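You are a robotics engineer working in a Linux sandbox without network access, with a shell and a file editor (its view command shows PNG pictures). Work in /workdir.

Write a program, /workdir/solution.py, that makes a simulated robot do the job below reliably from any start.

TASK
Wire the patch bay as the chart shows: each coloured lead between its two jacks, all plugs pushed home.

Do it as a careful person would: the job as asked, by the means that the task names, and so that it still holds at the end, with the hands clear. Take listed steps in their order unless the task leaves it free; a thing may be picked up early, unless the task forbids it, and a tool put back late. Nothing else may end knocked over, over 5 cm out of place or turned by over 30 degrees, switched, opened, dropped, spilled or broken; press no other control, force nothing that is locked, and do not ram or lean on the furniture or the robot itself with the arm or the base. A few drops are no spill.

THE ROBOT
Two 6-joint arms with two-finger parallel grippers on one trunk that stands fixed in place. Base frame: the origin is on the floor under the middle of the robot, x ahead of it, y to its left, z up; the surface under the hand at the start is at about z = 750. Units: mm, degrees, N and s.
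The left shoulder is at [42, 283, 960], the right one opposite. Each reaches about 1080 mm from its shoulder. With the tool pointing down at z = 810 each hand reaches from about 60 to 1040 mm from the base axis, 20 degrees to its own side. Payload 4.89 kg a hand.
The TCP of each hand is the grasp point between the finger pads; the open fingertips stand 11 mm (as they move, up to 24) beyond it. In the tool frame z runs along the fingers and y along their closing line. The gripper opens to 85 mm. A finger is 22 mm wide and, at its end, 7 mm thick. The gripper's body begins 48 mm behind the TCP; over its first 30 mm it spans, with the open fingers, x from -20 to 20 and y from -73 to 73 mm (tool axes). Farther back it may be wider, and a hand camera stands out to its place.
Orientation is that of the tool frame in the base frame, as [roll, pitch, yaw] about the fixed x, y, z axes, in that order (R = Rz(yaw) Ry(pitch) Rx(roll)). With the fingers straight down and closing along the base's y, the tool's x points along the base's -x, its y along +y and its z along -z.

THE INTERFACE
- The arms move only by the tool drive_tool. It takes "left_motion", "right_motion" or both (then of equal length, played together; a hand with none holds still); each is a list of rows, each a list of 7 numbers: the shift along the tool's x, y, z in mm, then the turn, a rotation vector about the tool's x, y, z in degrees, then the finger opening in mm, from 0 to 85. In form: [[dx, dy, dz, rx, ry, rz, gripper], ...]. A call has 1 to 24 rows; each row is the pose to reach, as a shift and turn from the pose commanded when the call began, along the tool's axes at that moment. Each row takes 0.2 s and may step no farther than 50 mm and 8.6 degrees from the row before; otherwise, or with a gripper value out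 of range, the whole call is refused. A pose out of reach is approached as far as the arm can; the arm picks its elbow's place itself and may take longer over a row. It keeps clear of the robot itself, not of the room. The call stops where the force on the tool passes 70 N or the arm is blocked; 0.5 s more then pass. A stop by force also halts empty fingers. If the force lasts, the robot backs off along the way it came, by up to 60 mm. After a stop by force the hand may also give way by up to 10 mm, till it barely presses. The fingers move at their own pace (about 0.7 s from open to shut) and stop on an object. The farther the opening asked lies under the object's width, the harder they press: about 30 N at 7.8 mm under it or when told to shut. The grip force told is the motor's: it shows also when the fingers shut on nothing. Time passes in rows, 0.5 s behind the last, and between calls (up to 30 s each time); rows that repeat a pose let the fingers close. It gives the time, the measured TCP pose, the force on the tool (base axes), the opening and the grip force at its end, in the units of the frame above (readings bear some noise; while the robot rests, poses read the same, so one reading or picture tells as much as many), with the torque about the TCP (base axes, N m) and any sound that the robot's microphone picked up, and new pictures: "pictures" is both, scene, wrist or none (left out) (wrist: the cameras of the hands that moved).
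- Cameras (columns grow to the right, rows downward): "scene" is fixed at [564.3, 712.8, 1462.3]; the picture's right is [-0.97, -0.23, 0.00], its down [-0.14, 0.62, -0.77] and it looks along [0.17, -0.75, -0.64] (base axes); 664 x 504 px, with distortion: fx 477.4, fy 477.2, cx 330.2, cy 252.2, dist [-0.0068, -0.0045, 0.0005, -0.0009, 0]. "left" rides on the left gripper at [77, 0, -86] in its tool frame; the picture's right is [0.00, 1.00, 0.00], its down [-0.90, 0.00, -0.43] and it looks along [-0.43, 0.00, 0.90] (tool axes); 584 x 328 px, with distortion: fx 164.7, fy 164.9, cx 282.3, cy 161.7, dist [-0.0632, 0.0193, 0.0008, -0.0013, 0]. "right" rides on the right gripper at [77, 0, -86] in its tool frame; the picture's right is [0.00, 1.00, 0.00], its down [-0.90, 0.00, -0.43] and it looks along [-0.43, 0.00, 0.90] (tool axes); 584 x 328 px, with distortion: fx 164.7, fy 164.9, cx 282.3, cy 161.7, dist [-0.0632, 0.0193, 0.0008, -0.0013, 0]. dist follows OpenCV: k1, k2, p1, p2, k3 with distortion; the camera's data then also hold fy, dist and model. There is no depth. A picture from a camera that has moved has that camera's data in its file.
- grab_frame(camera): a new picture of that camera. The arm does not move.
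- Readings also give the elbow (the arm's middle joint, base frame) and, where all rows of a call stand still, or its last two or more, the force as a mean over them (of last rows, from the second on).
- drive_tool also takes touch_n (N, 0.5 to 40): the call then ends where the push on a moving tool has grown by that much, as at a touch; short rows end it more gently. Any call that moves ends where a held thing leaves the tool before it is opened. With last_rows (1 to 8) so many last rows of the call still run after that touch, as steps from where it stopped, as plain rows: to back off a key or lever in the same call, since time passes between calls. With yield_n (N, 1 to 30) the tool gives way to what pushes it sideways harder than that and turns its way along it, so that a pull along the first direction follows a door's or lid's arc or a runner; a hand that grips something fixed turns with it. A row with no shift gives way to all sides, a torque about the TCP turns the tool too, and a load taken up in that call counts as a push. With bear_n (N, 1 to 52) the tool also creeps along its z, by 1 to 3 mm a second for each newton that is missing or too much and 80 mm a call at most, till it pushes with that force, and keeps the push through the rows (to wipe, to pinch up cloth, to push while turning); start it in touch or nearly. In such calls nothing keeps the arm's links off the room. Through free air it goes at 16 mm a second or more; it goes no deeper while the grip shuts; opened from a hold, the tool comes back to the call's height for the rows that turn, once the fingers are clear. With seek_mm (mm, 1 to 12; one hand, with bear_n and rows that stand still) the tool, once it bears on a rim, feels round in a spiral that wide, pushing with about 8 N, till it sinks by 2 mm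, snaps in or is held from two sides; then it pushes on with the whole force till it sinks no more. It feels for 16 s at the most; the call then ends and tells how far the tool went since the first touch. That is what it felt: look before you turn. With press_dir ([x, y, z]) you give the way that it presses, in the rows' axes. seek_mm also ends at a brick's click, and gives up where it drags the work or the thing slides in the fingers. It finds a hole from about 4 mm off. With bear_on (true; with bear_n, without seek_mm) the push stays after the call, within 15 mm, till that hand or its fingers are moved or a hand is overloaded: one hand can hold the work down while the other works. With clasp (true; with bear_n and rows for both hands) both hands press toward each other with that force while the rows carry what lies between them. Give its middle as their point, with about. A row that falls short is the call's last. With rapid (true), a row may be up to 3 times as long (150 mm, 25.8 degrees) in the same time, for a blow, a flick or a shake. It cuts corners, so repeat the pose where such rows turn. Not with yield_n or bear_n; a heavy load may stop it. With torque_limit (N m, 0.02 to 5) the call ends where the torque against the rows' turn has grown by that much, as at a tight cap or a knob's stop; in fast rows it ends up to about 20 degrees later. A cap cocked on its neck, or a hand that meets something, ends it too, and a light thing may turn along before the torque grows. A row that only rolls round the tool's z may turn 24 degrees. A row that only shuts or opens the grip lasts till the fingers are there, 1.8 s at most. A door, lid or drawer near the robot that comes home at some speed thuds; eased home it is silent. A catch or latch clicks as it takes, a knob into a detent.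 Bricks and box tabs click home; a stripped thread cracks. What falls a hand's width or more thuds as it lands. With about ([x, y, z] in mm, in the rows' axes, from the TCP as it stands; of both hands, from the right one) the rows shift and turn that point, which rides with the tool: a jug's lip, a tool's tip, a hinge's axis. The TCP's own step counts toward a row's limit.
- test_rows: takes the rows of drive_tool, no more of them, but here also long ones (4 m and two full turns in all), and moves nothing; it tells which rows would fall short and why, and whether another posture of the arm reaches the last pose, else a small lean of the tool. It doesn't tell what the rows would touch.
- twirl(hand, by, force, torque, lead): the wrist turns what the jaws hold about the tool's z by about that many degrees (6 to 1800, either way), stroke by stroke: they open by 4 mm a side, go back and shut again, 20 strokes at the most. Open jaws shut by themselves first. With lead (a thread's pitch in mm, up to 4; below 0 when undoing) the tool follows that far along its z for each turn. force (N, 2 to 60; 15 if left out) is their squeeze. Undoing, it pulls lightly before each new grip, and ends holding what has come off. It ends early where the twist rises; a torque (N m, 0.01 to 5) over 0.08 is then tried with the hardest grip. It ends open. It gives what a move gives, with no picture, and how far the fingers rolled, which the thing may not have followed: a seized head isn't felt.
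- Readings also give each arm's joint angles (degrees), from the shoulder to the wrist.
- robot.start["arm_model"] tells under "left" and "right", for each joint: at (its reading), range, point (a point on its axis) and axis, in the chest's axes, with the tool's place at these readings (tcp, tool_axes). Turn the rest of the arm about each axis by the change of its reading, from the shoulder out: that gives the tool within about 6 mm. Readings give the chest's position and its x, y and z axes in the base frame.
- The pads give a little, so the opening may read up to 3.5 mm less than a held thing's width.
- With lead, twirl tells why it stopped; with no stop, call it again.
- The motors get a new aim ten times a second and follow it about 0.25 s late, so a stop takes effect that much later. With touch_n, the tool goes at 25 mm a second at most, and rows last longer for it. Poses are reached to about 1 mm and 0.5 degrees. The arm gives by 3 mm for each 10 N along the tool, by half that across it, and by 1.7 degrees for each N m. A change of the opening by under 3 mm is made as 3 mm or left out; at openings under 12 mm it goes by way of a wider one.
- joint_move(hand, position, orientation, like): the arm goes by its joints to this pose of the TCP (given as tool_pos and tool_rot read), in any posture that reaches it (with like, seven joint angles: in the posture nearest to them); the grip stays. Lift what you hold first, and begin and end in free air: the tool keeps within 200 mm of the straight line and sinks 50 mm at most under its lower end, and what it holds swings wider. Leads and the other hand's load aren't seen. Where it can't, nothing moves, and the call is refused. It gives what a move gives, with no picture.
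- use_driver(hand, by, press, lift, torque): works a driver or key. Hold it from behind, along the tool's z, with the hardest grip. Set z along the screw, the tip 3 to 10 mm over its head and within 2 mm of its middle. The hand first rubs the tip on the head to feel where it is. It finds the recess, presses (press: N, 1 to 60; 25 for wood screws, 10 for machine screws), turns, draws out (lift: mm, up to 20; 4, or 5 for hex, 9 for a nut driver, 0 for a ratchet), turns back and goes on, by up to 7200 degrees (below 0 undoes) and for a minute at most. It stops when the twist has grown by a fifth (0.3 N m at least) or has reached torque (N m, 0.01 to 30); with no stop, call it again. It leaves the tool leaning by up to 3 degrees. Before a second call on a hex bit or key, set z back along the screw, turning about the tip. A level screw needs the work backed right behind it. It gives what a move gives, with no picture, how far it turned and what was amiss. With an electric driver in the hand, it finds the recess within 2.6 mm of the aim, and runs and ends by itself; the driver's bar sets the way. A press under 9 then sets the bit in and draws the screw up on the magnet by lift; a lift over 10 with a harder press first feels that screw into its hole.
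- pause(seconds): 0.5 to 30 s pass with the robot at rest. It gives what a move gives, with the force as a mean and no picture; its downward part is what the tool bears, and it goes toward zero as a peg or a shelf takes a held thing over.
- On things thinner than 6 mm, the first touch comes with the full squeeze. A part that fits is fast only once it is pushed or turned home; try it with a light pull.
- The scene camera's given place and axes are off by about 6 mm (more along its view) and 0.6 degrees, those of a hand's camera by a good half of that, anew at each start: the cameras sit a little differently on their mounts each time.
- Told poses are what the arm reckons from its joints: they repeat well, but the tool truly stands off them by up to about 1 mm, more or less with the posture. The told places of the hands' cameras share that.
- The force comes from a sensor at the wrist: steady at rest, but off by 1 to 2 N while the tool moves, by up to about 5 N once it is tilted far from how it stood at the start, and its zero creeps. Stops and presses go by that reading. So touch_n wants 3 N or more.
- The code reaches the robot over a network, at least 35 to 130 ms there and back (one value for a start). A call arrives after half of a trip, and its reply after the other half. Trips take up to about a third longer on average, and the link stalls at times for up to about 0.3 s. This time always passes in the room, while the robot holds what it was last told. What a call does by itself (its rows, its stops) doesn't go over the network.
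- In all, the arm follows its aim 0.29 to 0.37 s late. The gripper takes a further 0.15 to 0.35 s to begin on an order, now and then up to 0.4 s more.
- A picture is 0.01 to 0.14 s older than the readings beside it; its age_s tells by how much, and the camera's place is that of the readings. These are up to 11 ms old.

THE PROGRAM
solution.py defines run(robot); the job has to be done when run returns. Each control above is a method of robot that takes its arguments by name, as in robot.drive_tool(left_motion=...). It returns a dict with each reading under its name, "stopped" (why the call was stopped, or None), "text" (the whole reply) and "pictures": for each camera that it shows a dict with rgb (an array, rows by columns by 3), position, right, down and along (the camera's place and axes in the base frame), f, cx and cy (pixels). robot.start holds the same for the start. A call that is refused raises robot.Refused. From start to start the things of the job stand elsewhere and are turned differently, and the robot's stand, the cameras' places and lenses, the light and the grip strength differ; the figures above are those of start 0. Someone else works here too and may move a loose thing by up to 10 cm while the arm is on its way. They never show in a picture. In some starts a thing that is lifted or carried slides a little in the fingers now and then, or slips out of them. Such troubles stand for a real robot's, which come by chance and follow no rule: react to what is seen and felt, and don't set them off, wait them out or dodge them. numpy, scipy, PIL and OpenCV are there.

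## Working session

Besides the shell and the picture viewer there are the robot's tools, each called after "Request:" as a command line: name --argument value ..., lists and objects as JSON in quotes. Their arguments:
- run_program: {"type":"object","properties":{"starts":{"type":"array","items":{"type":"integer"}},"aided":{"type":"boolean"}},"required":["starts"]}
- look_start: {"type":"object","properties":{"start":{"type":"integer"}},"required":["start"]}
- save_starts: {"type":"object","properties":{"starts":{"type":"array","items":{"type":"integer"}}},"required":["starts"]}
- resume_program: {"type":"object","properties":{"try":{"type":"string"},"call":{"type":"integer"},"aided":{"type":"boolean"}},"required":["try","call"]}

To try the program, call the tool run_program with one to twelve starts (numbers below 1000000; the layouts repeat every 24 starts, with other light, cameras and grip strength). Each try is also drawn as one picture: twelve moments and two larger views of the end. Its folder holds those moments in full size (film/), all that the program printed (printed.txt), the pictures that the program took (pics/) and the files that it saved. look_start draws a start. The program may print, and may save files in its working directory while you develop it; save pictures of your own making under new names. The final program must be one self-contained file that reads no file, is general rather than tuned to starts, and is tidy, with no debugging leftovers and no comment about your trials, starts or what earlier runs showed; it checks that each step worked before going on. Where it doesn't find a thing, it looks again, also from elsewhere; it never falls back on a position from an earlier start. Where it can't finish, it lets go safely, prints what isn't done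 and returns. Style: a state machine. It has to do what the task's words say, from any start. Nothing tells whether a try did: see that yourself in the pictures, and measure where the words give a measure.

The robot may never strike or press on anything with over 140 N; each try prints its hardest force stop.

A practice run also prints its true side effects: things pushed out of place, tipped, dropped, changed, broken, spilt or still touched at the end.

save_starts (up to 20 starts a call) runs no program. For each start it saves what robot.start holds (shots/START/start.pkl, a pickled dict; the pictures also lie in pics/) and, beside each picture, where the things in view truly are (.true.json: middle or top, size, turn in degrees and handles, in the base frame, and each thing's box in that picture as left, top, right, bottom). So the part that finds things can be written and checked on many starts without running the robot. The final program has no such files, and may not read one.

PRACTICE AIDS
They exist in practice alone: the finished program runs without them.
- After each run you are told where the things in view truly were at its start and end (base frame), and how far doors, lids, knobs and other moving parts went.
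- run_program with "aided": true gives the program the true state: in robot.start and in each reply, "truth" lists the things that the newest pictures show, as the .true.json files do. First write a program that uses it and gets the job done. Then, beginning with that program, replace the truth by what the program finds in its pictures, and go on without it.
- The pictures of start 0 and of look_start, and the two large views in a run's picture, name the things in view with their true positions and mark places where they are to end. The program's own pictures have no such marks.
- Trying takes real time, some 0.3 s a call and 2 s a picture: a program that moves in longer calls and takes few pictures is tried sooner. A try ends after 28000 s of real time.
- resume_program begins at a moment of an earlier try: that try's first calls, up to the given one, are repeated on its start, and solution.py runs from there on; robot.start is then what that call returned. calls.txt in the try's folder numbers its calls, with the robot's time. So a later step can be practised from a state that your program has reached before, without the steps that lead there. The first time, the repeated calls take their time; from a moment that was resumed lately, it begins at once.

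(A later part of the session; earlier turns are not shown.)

Request:
run_program --starts '[58,59,63,65,67,68,69,74,75,77,78,79]' --aided true

```text
start 58: the program ran to its end; ended at 3851 s after 1662 calls; force stops 0; side effects: none; picture: runs/024_start58/film.png
truly, at the start (base frame, mm): red lead middle [634.0, 230.0, 762.0]; red plug middle [671.0, 315.0, 757.0], turned 145.0 degrees; red plug middle [704.0, 293.0, 757.0], turned 145.0 degrees; blue lead middle [703.0, -617.0, 762.0]; blue plug middle [784.0, -572.0, 757.0], turned 107.0 degrees; blue plug middle [796.0, -610.0, 757.0], turned 107.0 degrees; yellow lead middle [797.0, -501.0, 762.0]; yellow plug middle [889.0, -489.0, 757.0], turned 86.0 degrees; yellow plug middle [887.0, -529.0, 757.0], turned 86.0 degrees; green lead middle [882.0, 253.0, 762.0]; green plug middle [790.0, 235.0, 757.0], turned -91.0 degrees; green plug middle [790.0, 275.0, 757.0], turned -91.0 degrees; white lead middle [988.0, 152.0, 762.0]; white plug middle [898.0, 130.0, 757.0], turned -88.0 degrees; white plug middle [896.0, 170.0, 757.0], turned -88.0 degrees; purple lead middle [785.0, -355.0, 762.0]
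truly, at the end (base frame, mm): red lead middle [834.0, 8.0, 899.0]; red plug middle [806.0, -20.0, 809.0], turned -17.0 degrees; red plug middle [864.0, 28.0, 809.0], turned -114.0 degrees; blue lead middle [832.0, 7.0, 898.0]; blue plug middle [870.0, -11.0, 809.0], turned 59.0 degrees; blue plug middle [801.0, 20.0, 809.0], turned 58.0 degrees; yellow lead middle [843.0, -68.0, 899.0]; yellow plug middle [875.0, -51.0, 809.0], turned 44.0 degrees; yellow plug middle [817.0, -99.0, 809.0], turned -19.0 degrees; green lead middle [862.0, -138.0, 898.0]; green plug middle [880.0, -91.0, 809.0], turned 63.0 degrees; green plug middle [828.0, -178.0, 809.0], turned 58.0 degrees; white lead middle [855.0, -140.0, 900.0]; white plug middle [886.0, -130.0, 809.0], turned 67.0 degrees; white plug middle [822.0, -139.0, 809.0], turned 73.0 degrees; purple lead middle [874.0, -239.0, 900.0]

start 59: the program ran to its end; ended at 3146 s after 1360 calls; force stops 0; side effects: none; picture: runs/024_start59/film.png
truly, at the start (base frame, mm): red lead middle [699.0, 181.0, 762.0]; red plug middle [698.0, 274.0, 757.0], turned 168.0 degrees; red plug middle [737.0, 266.0, 757.0], turned 169.0 degrees; blue lead middle [673.0, -566.0, 762.0]; blue plug middle [755.0, -521.0, 757.0], turned 106.0 degrees; blue plug middle [767.0, -559.0, 757.0], turned 107.0 degrees; yellow lead middle [872.0, -494.0, 762.0]; yellow plug middle [963.0, -473.0, 757.0], turned 91.0 degrees; yellow plug middle [964.0, -513.0, 757.0], turned 91.0 degrees; green lead middle [932.0, 302.0, 762.0]; green plug middle [840.0, 285.0, 757.0], turned -91.0 degrees; green plug middle [840.0, 325.0, 757.0], turned -91.0 degrees; white lead middle [982.0, 212.0, 762.0]; white plug middle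 [889.0, 198.0, 757.0], turned -93.0 degrees; white plug middle [891.0, 238.0, 757.0], turned -93.0 degrees; purple lead middle [799.0, -348.0, 762.0]
truly, at the end (base frame, mm): red lead middle [833.0, 57.0, 899.0]; red plug middle [861.0, 54.0, 809.0], turned 85.0 degrees; red plug middle [790.0, 74.0, 810.0], turned 78.0 degrees; blue lead middle [843.0, 39.0, 897.0]; blue plug middle [874.0, 16.0, 809.0], turned 72.0 degrees; blue plug middle [800.0, 34.0, 809.0], turned 54.0 degrees; yellow lead middle [867.0, 22.0, 885.0]; yellow plug middle [887.0, -22.0, 809.0], turned 39.0 degrees; yellow plug middle [833.0, -13.0, 816.0], turned 2.0 degrees; green lead middle [887.0, -109.0, 898.0]; green plug middle [899.0, -60.0, 809.0], turned 66.0 degrees; green plug middle [864.0, -156.0, 809.0], turned 21.0 degrees; white lead middle [879.0, -110.0, 901.0]; white plug middle [912.0, -98.0, 809.0], turned 64.0 degrees; white plug middle [851.0, -118.0, 809.0], turned 28.0 degrees; purple lead middle [921.0, -206.0, 900.0]

start 63: the program ran to its end; ended at 2879 s after 1300 calls; force stops 0; side effects: none; picture: runs/024_start63/film.png
truly, at the start (base frame, mm): red lead middle [691.0, 167.0, 754.0]; red plug middle [683.0, 260.0, 757.0], turned 172.0 degrees; red plug middle [723.0, 256.0, 757.0], turned 174.0 degrees; blue lead middle [696.0, -539.0, 761.0]; blue plug middle [786.0, -517.0, 757.0], turned 97.0 degrees; blue plug middle [789.0, -557.0, 757.0], turned 93.0 degrees; yellow lead middle [796.0, -515.0, 757.0]; yellow plug middle [876.0, -465.0, 757.0], turned 109.0 degrees; yellow plug middle [890.0, -502.0, 757.0], turned 110.0 degrees; green lead middle [882.0, 302.0, 762.0]; green plug middle [790.0, 285.0, 757.0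], turned -91.0 degrees; green plug middle [790.0, 325.0, 757.0], turned -91.0 degrees; white lead middle [827.0, 105.0, 758.0]; white plug middle [739.0, 139.0, 757.0], turned -130.0 degrees; white plug middle [761.0, 173.0, 757.0], turned -123.0 degrees; purple lead middle [622.0, -376.0, 762.0]
truly, at the end (base frame, mm): red lead middle [835.0, 17.0, 900.0]; red plug middle [869.0, 29.0, 809.0], turned 89.0 degrees; red plug middle [802.0, -5.0, 809.0], turned 179.0 degrees; blue lead middle [838.0, 3.0, 898.0]; blue plug middle [866.0, -11.0, 809.0], turned 62.0 degrees; blue plug middle [806.0, 35.0, 809.0], turned 63.0 degrees; yellow lead middle [826.0, -57.0, 898.0]; yellow plug middle [862.0, -51.0, 809.0], turned 49.0 degrees; yellow plug middle [795.0, -85.0, 809.0], turned -2.0 degrees; green lead middle [829.0, -130.0, 899.0]; green plug middle [859.0, -91.0, 809.0], turned 46.0 degrees; green plug middle [788.0, -164.0, 809.0], turned 21.0 degrees; white lead middle [821.0, -127.0, 901.0]; white plug middle [855.0, -130.0, 809.0], turned 59.0 degrees; white plug middle [792.0, -125.0, 809.0], turned 42.0 degrees; purple lead middle [819.0, -235.0, 900.0]

start 65: the program ran to its end; ended at 2662 s after 1228 calls; force stops 0; side effects: none; picture: runs/024_start65/film.png
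truly, at the start (base frame, mm): red lead middle [631.0, 42.0, 762.0]; red plug middle [621.0, 134.0, 757.0], turned 174.0 degrees; red plug middle [660.0, 131.0, 757.0], turned 174.0 degrees; blue lead middle [733.0, -641.0, 762.0]; blue plug middle [802.0, -579.0, 757.0], turned 120.0 degrees; blue plug middle [823.0, -613.0, 757.0], turned 120.0 degrees; yellow lead middle [807.0, -496.0, 762.0]; yellow plug middle [899.0, -487.0, 757.0], turned 84.0 degrees; yellow plug middle [896.0, -527.0, 757.0], turned 85.0 degrees; green lead middle [882.0, 252.0, 762.0]; green plug middle [790.0, 235.0, 757.0], turned -91.0 degrees; green plug middle [790.0, 275.0, 757.0], turned -91.0 degrees; white lead middle [866.0, 116.0, 758.0]; white plug middle [775.0, 143.0, 757.0], turned -122.0 degrees; white plug middle [794.0, 178.0, 757.0], turned -119.0 degrees; purple lead middle [792.0, -433.0, 762.0]
truly, at the end (base frame, mm): red lead middle [881.0, 32.0, 899.0]; red plug middle [919.0, 35.0, 809.0], turned 59.0 degrees; red plug middle [846.0, 14.0, 809.0], turned 167.0 degrees; blue lead middle [882.0, 15.0, 894.0]; blue plug middle [908.0, -4.0, 809.0], turned 48.0 degrees; blue plug middle [857.0, 52.0, 809.0], turned 32.0 degrees; yellow lead middle [862.0, -56.0, 900.0]; yellow plug middle [897.0, -42.0, 809.0], turned 65.0 degrees; yellow plug middle [824.0, -63.0, 809.0], turned 43.0 degrees; green lead middle [849.0, -116.0, 898.0]; green plug middle [886.0, -81.0, 809.0], turned 51.0 degrees; green plug middle [802.0, -140.0, 809.0], turned 52.0 degrees; white lead middle [842.0, -109.0, 901.0]; white plug middle [874.0, -119.0, 809.0], turned 42.0 degrees; white plug middle [813.0, -101.0, 809.0], turned 9.0 degrees; purple lead middle [816.0, -206.0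, 900.0]

start 67: the program ran to its end; ended at 2603 s after 1194 calls; force stops 0; side effects: none; picture: runs/024_start67/film.png
truly, at the start (base frame, mm): red lead middle [654.0, 38.0, 762.0]; red plug middle [641.0, 130.0, 757.0], turned 176.0 degrees; red plug middle [681.0, 128.0, 757.0], turned 176.0 degrees; blue lead middle [882.0, -628.0, 762.0]; blue plug middle [960.0, -577.0, 757.0], turned 111.0 degrees; blue plug middle [975.0, -614.0, 757.0], turned 111.0 degrees; yellow lead middle [850.0, -519.0, 762.0]; yellow plug middle [937.0, -485.0, 757.0], turned 100.0 degrees; yellow plug middle [945.0, -524.0, 757.0], turned 100.0 degrees; green lead middle [882.0, 252.0, 762.0]; green plug middle [790.0, 235.0, 757.0], turned -91.0 degrees; green plug middle [790.0, 275.0, 757.0], turned -91.0 degrees; white lead middle [943.0, 215.0, 762.0]; white plug middle [875.0, 151.0, 757.0], turned -58.0 degrees; white plug middle [853.0, 184.0, 757.0], turned -58.0 degrees; purple lead middle [613.0, -395.0, 762.0]
truly, at the end (base frame, mm): red lead middle [812.0, 19.0, 899.0]; red plug middle [831.0, 49.0, 809.0], turned 68.0 degrees; red plug middle [778.0, -4.0, 809.0], turned 125.0 degrees; blue lead middle [800.0, 28.0, 898.0]; blue plug middle [840.0, 10.0, 809.0], turned 61.0 degrees; blue plug middle [769.0, 35.0, 809.0], turned 24.0 degrees; yellow lead middle [823.0, -54.0, 900.0]; yellow plug middle [849.0, -29.0, 809.0], turned 59.0 degrees; yellow plug middle [796.0, -82.0, 809.0], turned 14.0 degrees; green lead middle [844.0, -117.0, 898.0]; green plug middle [858.0, -68.0, 809.0], turned 70.0 degrees; green plug middle [814.0, -160.0, 809.0], turned 59.0 degrees; white lead middle [835.0, -118.0, 901.0]; white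 plug middle [867.0, -106.0, 809.0], turned 61.0 degrees; white plug middle [805.0, -121.0, 809.0], turned 41.0 degrees; purple lead middle [866.0, -216.0, 899.0]

start 68: the program ran to its end; ended at 2548 s after 1124 calls; force stops 0; side effects: purple patch b is still touched; picture: runs/024_start68/film.png
truly, at the start (base frame, mm): red lead middle [724.0, 232.0, 762.0]; red plug middle [668.0, 306.0, 757.0], turned -154.0 degrees; red plug middle [704.0, 324.0, 757.0], turned -154.0 degrees; blue lead middle [892.0, -543.0, 762.0]; blue plug middle [979.0, -511.0, 757.0], turned 97.0 degrees; blue plug middle [985.0, -551.0, 757.0], turned 98.0 degrees; yellow lead middle [887.0, -391.0, 754.0]; yellow plug middle [980.0, -412.0, 757.0], turned 60.0 degrees; yellow plug middle [962.0, -447.0, 757.0], turned 60.0 degrees; green lead middle [932.0, 302.0, 762.0]; green plug middle [840.0, 285.0, 757.0], turned -91.0 degrees; green plug middle [840.0, 325.0, 757.0], turned -91.0 degrees; white lead middle [914.0, 208.0, 762.0]; white plug middle [853.0, 138.0, 757.0], turned -53.0 degrees; white plug middle [828.0, 169.0, 757.0], turned -53.0 degrees; purple lead middle [804.0, -331.0, 762.0]
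truly, at the end (base frame, mm): red lead middle [894.0, 39.0, 910.0]; red plug middle [905.0, 44.0, 809.0], turned 81.0 degrees; red plug middle [860.0, 60.0, 838.0], turned 84.0 degrees; blue lead middle [873.0, 18.0, 898.0]; blue plug middle [905.0, 4.0, 809.0], turned 75.0 degrees; blue plug middle [841.0, 43.0, 809.0], turned 69.0 degrees; yellow lead middle [889.0, -11.0, 912.0]; yellow plug middle [906.0, -36.0, 809.0], turned 72.0 degrees; yellow plug middle [856.0, -3.0, 838.0], turned 55.0 degrees; green lead middle [900.0, -61.0, 911.0]; green plug middle [906.0, -76.0, 809.0], turned 53.0 degrees; green plug middle [869.0, -55.0, 836.0], turned 41.0 degrees; white lead middle [899.0, -105.0, 911.0]; white plug middle [906.0, -116.0, 809.0], turned 51.0 degrees; white plug middle [868.0, -98.0, 837.0], turned 47.0 degrees; purple lead middle [885.0, -231.0, 873.0]

start 69: the program ran to its end; ended at 2803 s after 1269 calls; force stops 0; side effects: none; picture: runs/024_start69/film.png
truly, at the start (base frame, mm): red lead middle [674.0, 272.0, 762.0]; red plug middle [630.0, 354.0, 757.0], turned -163.0 degrees; red plug middle [668.0, 366.0, 757.0], turned -163.0 degrees; blue lead middle [852.0, -458.0, 762.0]; blue plug middle [942.0, -433.0, 757.0], turned 94.0 degrees; blue plug middle [945.0, -473.0, 757.0], turned 94.0 degrees; yellow lead middle [726.0, -403.0, 762.0]; yellow plug middle [817.0, -386.0, 757.0], turned 90.0 degrees; yellow plug middle [817.0, -426.0, 757.0], turned 90.0 degrees; green lead middle [882.0, 352.0, 762.0]; green plug middle [790.0, 335.0, 757.0], turned -91.0 degrees; green plug middle [790.0, 375.0, 757.0], turned -91.0 degrees; white lead middle [896.0, 212.0, 762.0]; white plug middle [809.0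, 178.0, 757.0], turned -80.0 degrees; white plug middle [802.0, 217.0, 757.0], turned -80.0 degrees; purple lead middle [687.0, -356.0, 762.0]
truly, at the end (base frame, mm): red lead middle [811.0, 80.0, 900.0]; red plug middle [843.0, 101.0, 809.0], turned 72.0 degrees; red plug middle [783.0, 55.0, 809.0], turned 144.0 degrees; blue lead middle [817.0, 67.0, 897.0]; blue plug middle [847.0, 61.0, 809.0], turned 55.0 degrees; blue plug middle [780.0, 95.0, 809.0], turned 44.0 degrees; yellow lead middle [826.0, -5.0, 900.0]; yellow plug middle [851.0, 21.0, 809.0], turned 59.0 degrees; yellow plug middle [791.0, -25.0, 809.0], turned 58.0 degrees; green lead middle [835.0, -67.0, 898.0]; green plug middle [854.0, -19.0, 809.0], turned 64.0 degrees; green plug middle [798.0, -104.0, 809.0], turned 62.0 degrees; white lead middle [827.0, -67.0, 900.0]; white plug middle [858.0, -59.0, 809.0], turned 62.0 degrees; white plug middle [794.0, -65.0, 809.0], turned 62.0 degrees; purple lead middle [842.0, -168.0, 900.0]

start 74: the program ran to its end; ended at 3633 s after 1593 calls; force stops 0; side effects: none; picture: runs/024_start74/film.png
truly, at the start (base frame, mm): red lead middle [660.0, 152.0, 762.0]; red plug middle [641.0, 243.0, 757.0], turned 180.0 degrees; red plug middle [681.0, 244.0, 757.0], turned 180.0 degrees; blue lead middle [836.0, -457.0, 762.0]; blue plug middle [928.0, -450.0, 757.0], turned 82.0 degrees; blue plug middle [923.0, -490.0, 757.0], turned 82.0 degrees; yellow lead middle [834.0, -360.0, 755.0]; yellow plug middle [928.0, -365.0, 757.0], turned 73.0 degrees; yellow plug middle [919.0, -405.0, 757.0], turned 74.0 degrees; green lead middle [805.0, 350.0, 760.0]; green plug middle [713.0, 370.0, 757.0], turned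 -114.0 degrees; green plug middle [731.0, 411.0, 759.0], turned -126.0 degrees; white lead middle [943.0, 185.0, 762.0]; white plug middle [851.0, 203.0, 757.0], turned -112.0 degrees; white plug middle [865.0, 240.0, 757.0], turned -112.0 degrees; purple lead middle [724.0, -364.0, 762.0]
truly, at the end (base frame, mm): red lead middle [859.0, 85.0, 904.0]; red plug middle [865.0, 83.0, 809.0], turned 78.0 degrees; red plug middle [824.0, 109.0, 837.0], turned 78.0 degrees; blue lead middle [838.0, 51.0, 898.0]; blue plug middle [872.0, 44.0, 809.0], turned 70.0 degrees; blue plug middle [802.0, 71.0, 809.0], turned 76.0 degrees; yellow lead middle [866.0, 15.0, 913.0]; yellow plug middle [880.0, 4.0, 809.0], turned 83.0 degrees; yellow plug middle [831.0, 15.0, 839.0], turned 74.0 degrees; green lead middle [858.0, 3.0, 847.0]; green plug middle [887.0, -35.0, 809.0], turned 18.0 degrees; green plug middle [804.0, -75.0, 809.0], turned -34.0 degrees; white lead middle [884.0, -70.0, 912.0]; white plug middle [895.0, -74.0, 809.0], turned 74.0 degrees; white plug middle [850.0, -67.0, 838.0], turned 75.0 degrees; purple lead middle [892.0, -134.0, 902.0]

start 75: the program ran to its end; ended at 2475 s after 1151 calls; force stops 0; side effects: none; picture: runs/024_start75/film.png
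truly, at the start (base frame, mm): red lead middle [279.0, 574.0, 762.0]; red plug middle [228.0, 651.0, 757.0], turned -158.0 degrees; red plug middle [265.0, 666.0, 757.0], turned -157.0 degrees; blue lead middle [921.0, 194.0, 762.0]; blue plug middle [945.0, 284.0, 757.0], turned 153.0 degrees; blue plug middle [981.0, 266.0, 757.0], turned 153.0 degrees; yellow lead middle [810.0, 245.0, 762.0]; yellow plug middle [863.0, 320.0, 757.0], turned 133.0 degrees; yellow plug middle [891.0, 292.0, 757.0], turned 133.0 degrees; green lead middle [375.0, 872.0, 762.0]; green plug middle [322.0, 796.0, 757.0], turned -46.0 degrees; green plug middle [294.0, 824.0, 757.0], turned -46.0 degrees; white lead middle [398.0, 815.0, 761.0]; white plug middle [377.0, 724.0, 757.0], turned -23.0 degrees; white plug middle [340.0, 739.0, 757.0], turned -23.0 degrees; purple lead middle [798.0, 309.0, 762.0]
truly, at the end (base frame, mm): red lead middle [562.0, 647.0, 899.0]; red plug middle [557.0, 610.0, 809.0], turned 30.0 degrees; red plug middle [582.0, 681.0, 809.0], turned -80.0 degrees; blue lead middle [577.0, 640.0, 897.0]; blue plug middle [607.0, 649.0, 809.0], turned 111.0 degrees; blue plug middle [532.0, 641.0, 809.0], turned 116.0 degrees; yellow lead middle [619.0, 583.0, 900.0]; yellow plug middle [632.0, 618.0, 809.0], turned 92.0 degrees; yellow plug middle [607.0, 547.0, 809.0], turned 32.0 degrees; green lead middle [667.0, 537.0, 898.0]; green plug middle [657.0, 587.0, 809.0], turned 102.0 degrees; green plug middle [657.0, 485.0, 809.0], turned 96.0 degrees; white lead middle [659.0, 531.0, 900.0]; white plug middle [682.0, 555.0, 809.0], turned 95.0 degrees; white plug middle [632.0, 516.0, 809.0], turned 70.0 degrees; purple lead middle [719.0, 458.0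, 900.0]

start 77: the program ran to its end; ended at 3730 s after 1644 calls; force stops 0; side effects: none; picture: runs/024_start77/film.png
truly, at the start (base frame, mm): red lead middle [782.0, 111.0, 762.0]; red plug middle [726.0, 184.0, 757.0], turned -154.0 degrees; red plug middle [761.0, 202.0, 757.0], turned -154.0 degrees; blue lead middle [846.0, -563.0, 762.0]; blue plug middle [926.0, -514.0, 757.0], turned 109.0 degrees; blue plug middle [940.0, -552.0, 757.0], turned 109.0 degrees; yellow lead middle [694.0, -426.0, 762.0]; yellow plug middle [786.0, -433.0, 757.0], turned 74.0 degrees; yellow plug middle [776.0, -471.0, 757.0], turned 74.0 degrees; green lead middle [932.0, 302.0, 762.0]; green plug middle [840.0, 285.0, 757.0], turned -91.0 degrees; green plug middle [840.0, 325.0, 757.0], turned -91.0 degrees; white lead middle [940.0, 183.0, 762.0]; white plug middle [864.0, 130.0, 757.0], turned -66.0 degrees; white plug middle [847.0, 166.0, 757.0], turned -66.0 degrees; purple lead middle [874.0, -388.0, 762.0]
truly, at the end (base frame, mm): red lead middle [859.0, 11.0, 899.0]; red plug middle [876.0, 41.0, 809.0], turned 76.0 degrees; red plug middle [825.0, -15.0, 809.0], turned 139.0 degrees; blue lead middle [845.0, 14.0, 899.0]; blue plug middle [887.0, 3.0, 809.0], turned 68.0 degrees; blue plug middle [814.0, 23.0, 809.0], turned 31.0 degrees; yellow lead middle [859.0, -50.0, 894.0]; yellow plug middle [898.0, -36.0, 809.0], turned 75.0 degrees; yellow plug middle [847.0, -92.0, 809.0], turned 18.0 degrees; green lead middle [896.0, -124.0, 898.0]; green plug middle [909.0, -74.0, 809.0], turned 77.0 degrees; green plug middle [869.0, -169.0, 809.0], turned 78.0 degrees; white lead middle [886.0, -122.0, 901.0]; white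 plug middle [920.0, -113.0, 809.0], turned 60.0 degrees; white plug middle [858.0, -130.0, 809.0], turned -22.0 degrees; purple lead middle [915.0, -217.0, 900.0]

start 78: the program ran to its end; ended at 2743 s after 1213 calls; force stops 0; side effects: none; picture: runs/024_start78/film.png
truly, at the start (base frame, mm): red lead middle [681.0, 189.0, 762.0]; red plug middle [665.0, 281.0, 757.0], turned 178.0 degrees; red plug middle [705.0, 280.0, 757.0], turned 178.0 degrees; blue lead middle [841.0, -404.0, 755.0]; blue plug middle [930.0, -372.0, 757.0], turned 96.0 degrees; blue plug middle [936.0, -411.0, 757.0], turned 97.0 degrees; yellow lead middle [783.0, -453.0, 761.0]; yellow plug middle [874.0, -473.0, 757.0], turned 66.0 degrees; yellow plug middle [849.0, -523.0, 757.0], turned 57.0 degrees; green lead middle [882.0, 352.0, 762.0]; green plug middle [790.0, 335.0, 757.0], turned -91.0 degrees; green plug middle [790.0, 375.0, 757.0], turned -91.0 degrees; white lead middle [899.0, 266.0, 762.0]; white plug middle [809.0, 243.0, 757.0], turned -87.0 degrees; white plug middle [806.0, 283.0, 757.0], turned -87.0 degrees; purple lead middle [748.0, -340.0, 762.0]
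truly, at the end (base frame, mm): red lead middle [812.0, 91.0, 899.0]; red plug middle [832.0, 120.0, 809.0], turned 81.0 degrees; red plug middle [776.0, 69.0, 809.0], turned 133.0 degrees; blue lead middle [804.0, 99.0, 900.0]; blue plug middle [839.0, 81.0, 809.0], turned 98.0 degrees; blue plug middle [769.0, 108.0, 809.0], turned 87.0 degrees; yellow lead middle [819.0, 17.0, 900.0]; yellow plug middle [847.0, 42.0, 809.0], turned 51.0 degrees; yellow plug middle [791.0, -9.0, 809.0], turned 1.0 degrees; green lead middle [838.0, -46.0, 898.0]; green plug middle [854.0, 2.0, 809.0], turned 69.0 degrees; green plug middle [806.0, -88.0, 809.0], turned 68.0 degrees; white lead middle [828.0, -46.0, 901.0]; white plug middle [861.0, -37.0, 809.0], turned 61.0 degrees; white plug middle [799.0, -49.0, 809.0], turned 18.0 degrees; purple lead middle [857.0, -145.0, 899.0]

start 79: the program ran to its end; ended at 3190 s after 1490 calls; force stops 0; side effects: none; picture: runs/024_start79/film.png
truly, at the start (base frame, mm): red lead middle [750.0, 134.0, 762.0]; red plug middle [713.0, 219.0, 757.0], turned -168.0 degrees; red plug middle [752.0, 228.0, 757.0], turned -167.0 degrees; blue lead middle [910.0, -480.0, 755.0]; blue plug middle [986.0, -425.0, 757.0], turned 112.0 degrees; blue plug middle [1004.0, -462.0, 757.0], turned 113.0 degrees; yellow lead middle [828.0, -504.0, 760.0]; yellow plug middle [915.0, -537.0, 757.0], turned 62.0 degrees; yellow plug middle [885.0, -583.0, 759.0], turned 37.0 degrees; green lead middle [938.0, 305.0, 763.0]; green plug middle [843.0, 286.0, 757.0], turned -91.0 degrees; green plug middle [855.0, 357.0, 757.0], turned -106.0 degrees; white lead middle [911.0, 194.0, 762.0]; white plug middle [819.0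, 182.0, 757.0], turned -94.0 degrees; white plug middle [821.0, 222.0, 757.0], turned -93.0 degrees; purple lead middle [679.0, -302.0, 762.0]
truly, at the end (base frame, mm): red lead middle [865.0, 40.0, 899.0]; red plug middle [883.0, 69.0, 809.0], turned 82.0 degrees; red plug middle [829.0, 17.0, 809.0], turned 133.0 degrees; blue lead middle [857.0, 48.0, 900.0]; blue plug middle [891.0, 30.0, 809.0], turned 84.0 degrees; blue plug middle [821.0, 56.0, 809.0], turned 58.0 degrees; yellow lead middle [865.0, -25.0, 898.0]; yellow plug middle [900.0, -9.0, 809.0], turned 40.0 degrees; yellow plug middle [845.0, -61.0, 809.0], turned -10.0 degrees; green lead middle [893.0, -98.0, 898.0]; green plug middle [908.0, -49.0, 809.0], turned 68.0 degrees; green plug middle [861.0, -139.0, 809.0], turned 64.0 degrees; white lead middle [886.0, -100.0, 900.0]; white plug middle [916.0, -88.0, 809.0], turned 71.0 degrees; white plug middle [853.0, -100.0, 809.0], turned 75.0 degrees; purple lead middle [906.0, -199.0, 899.0]
```

```bash
cd /workdir; ls; ls runs | tail -20; tmp/sb 024; wc -l parts/*
```

```text
__pycache__
bak
build.py
dev.py
devhead.py
exp.py
kin.py
lib0.py
parts
pics
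py
runs
shots
solution.py
start0
tmp
022_start5
022_start55
023_start20
023_start3
023_start41
023_start45
023_start5
023_start7
024_start58
024_start59
024_start63
024_start65
024_start67
024_start68
024_start69
024_start74
024_start75
024_start77
024_start78
024_start79
024_start58 snaps 14 3850.8 s END real 3785
024_start59 snaps 15 3142.9 s END real 3295
    bring_first blue: no free way was found p46
    unplug yellow: sound ['heard: pop'] p90,99,108
    shift_second white: plug is not where it was p159
    bring_first purple: tug stopped in row 21 (r [-0.2 -0.2 -0.9] [-0.1  p173
    take_second yellow: fingers stopped at 3 mm p244
    take_second yellow: loose plug cannot be brought to its jack p254,258,262,266,270,274
    recover yellow: ABORT p274
024_start63 snaps 14 2879.0 s END real 2913
024_start65 snaps 14 2661.9 s END real 2795
024_start67 snaps 14 2603.3 s END real 2787
024_start68 snaps 8 2547.8 s END real 2861
    bring_first red: tug stopped in row 24 (r [ 0.  -0.6  0.3] [-0.2  p21
    bring_first purple: tug stopped in row 24 (r [0.1 1.1 0.1] [ 0.6  0. p131
    unplug orange: sound ['heard: pop'] p164
    bring_first orange: lead hangs wrong way round p165
    shift_second purple: tug stopped in row 16 (r [-0.6  0.7  0. ] [ 0.   p171
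    bring_first orange: tug stopped in row 22 (r [0.5 0.  0.1] [-0.8  0. p192
    seat_plug orange: plug did not snap home p195
    recover orange: tug stopped in row 3 (ri [-2.   0.2  2.7] [-3.   p195
    recover orange: a cord holds hand back p195
    recover orange: tug stopped in row 3 (ri [-4.3 -0.   0.7] [-7.   p195
    recover orange: a cord holds hand back p195
    recover orange: tug stopped in row 3 (ri [-4.2 -0.8  0.6] [-7.   p195
    recover orange: a cord holds hand back p195
    find_lead orange: orange lead is not where it was p203,209,214
    take_second purple: tug stopped in row 13 (r [-0.2  0.6  0.1] [-0.1  p219
    take_second purple: tug stopped in row 15 (r [ 0.5 -0.3 -0.1] [0.4 0 p219
    seat_plug purple: plug wedges in its jack p220
    recover purple: ABORT p220
024_start69 snaps 15 2802.8 s END real 3040
    unplug orange: sound ['heard: pop'] p184
024_start74 snaps 17 3629.1 s END real 3804
    unplug blue: sound ['heard: pop'] p54
    unplug green: sound ['heard: pop'] p111,120,129
    bring_first orange: lead does not hang freely p217
    unplug orange: sound ['heard: pop'] p238,247,256
    take_second orange: loose plug cannot be brought to its jack p273,277,281
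    unplug orange: sound ['heard: pop'] p283
    take_second orange: loose plug cannot be brought to its jack p295,299,303
    unplug orange: sound ['heard: pop'] p305
    take_second orange: loose plug cannot be brought to its jack p317
    take_second purple: loose plug cannot be brought to its jack p322
    recover purple: ABORT p322
024_start75 snaps 14 2474.8 s END real 2662
    bring_first blue: tug stopped in row 2 (le [-0.1 -0.  -0.5] [ 0.4  p42
    bring_first blue: tug stopped in row 2 (le [-0.5 -0.3 -0.6] [-0.2  p42
    bring_first blue: tug stopped in row 2 (le [ 0.7 -0.3 -0.4] [-0.   p42
    bring_first blue: tug stopped in row 2 (le [ 0.2 -0.  -1.2] [ 0.1  p42
    bring_first blue: a cord holds hand back p42
024_start77 snaps 18 3729.7 s END real 3957
    unplug blue: sound ['heard: pop'] p54
    unplug yellow: sound ['heard: pop'] p104,114
    bring_first purple: no free way was found p187,194
    unplug orange: sound ['heard: pop'] p233
024_start78 snaps 14 2742.6 s END real 2938
    take_second yellow: tug stopped in row 21 (r [ 0.2 -0.4 -0.2] [ 1.3  p216
    take_second yellow: tug stopped in row 14 (r [ 0.6 -0.5 -1.5] [ 0.4  p217
024_start79 snaps 17 3190.1 s END real 3512
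    unplug yellow: sound ['heard: pop'] p87,96,105
    take_second yellow: no free way was found p243
   206 parts/a_base.py
    82 parts/b_hand.py
   161 parts/c_view.py
   233 parts/d_room.py
   333 parts/e_leads.py
   165 parts/f_arm.py
   338 parts/g_space.py
   379 parts/h_plan.py
   107 parts/i_seat.py
   220 parts/j_work.py
   509 parts/k_job.py
  2733 total
```

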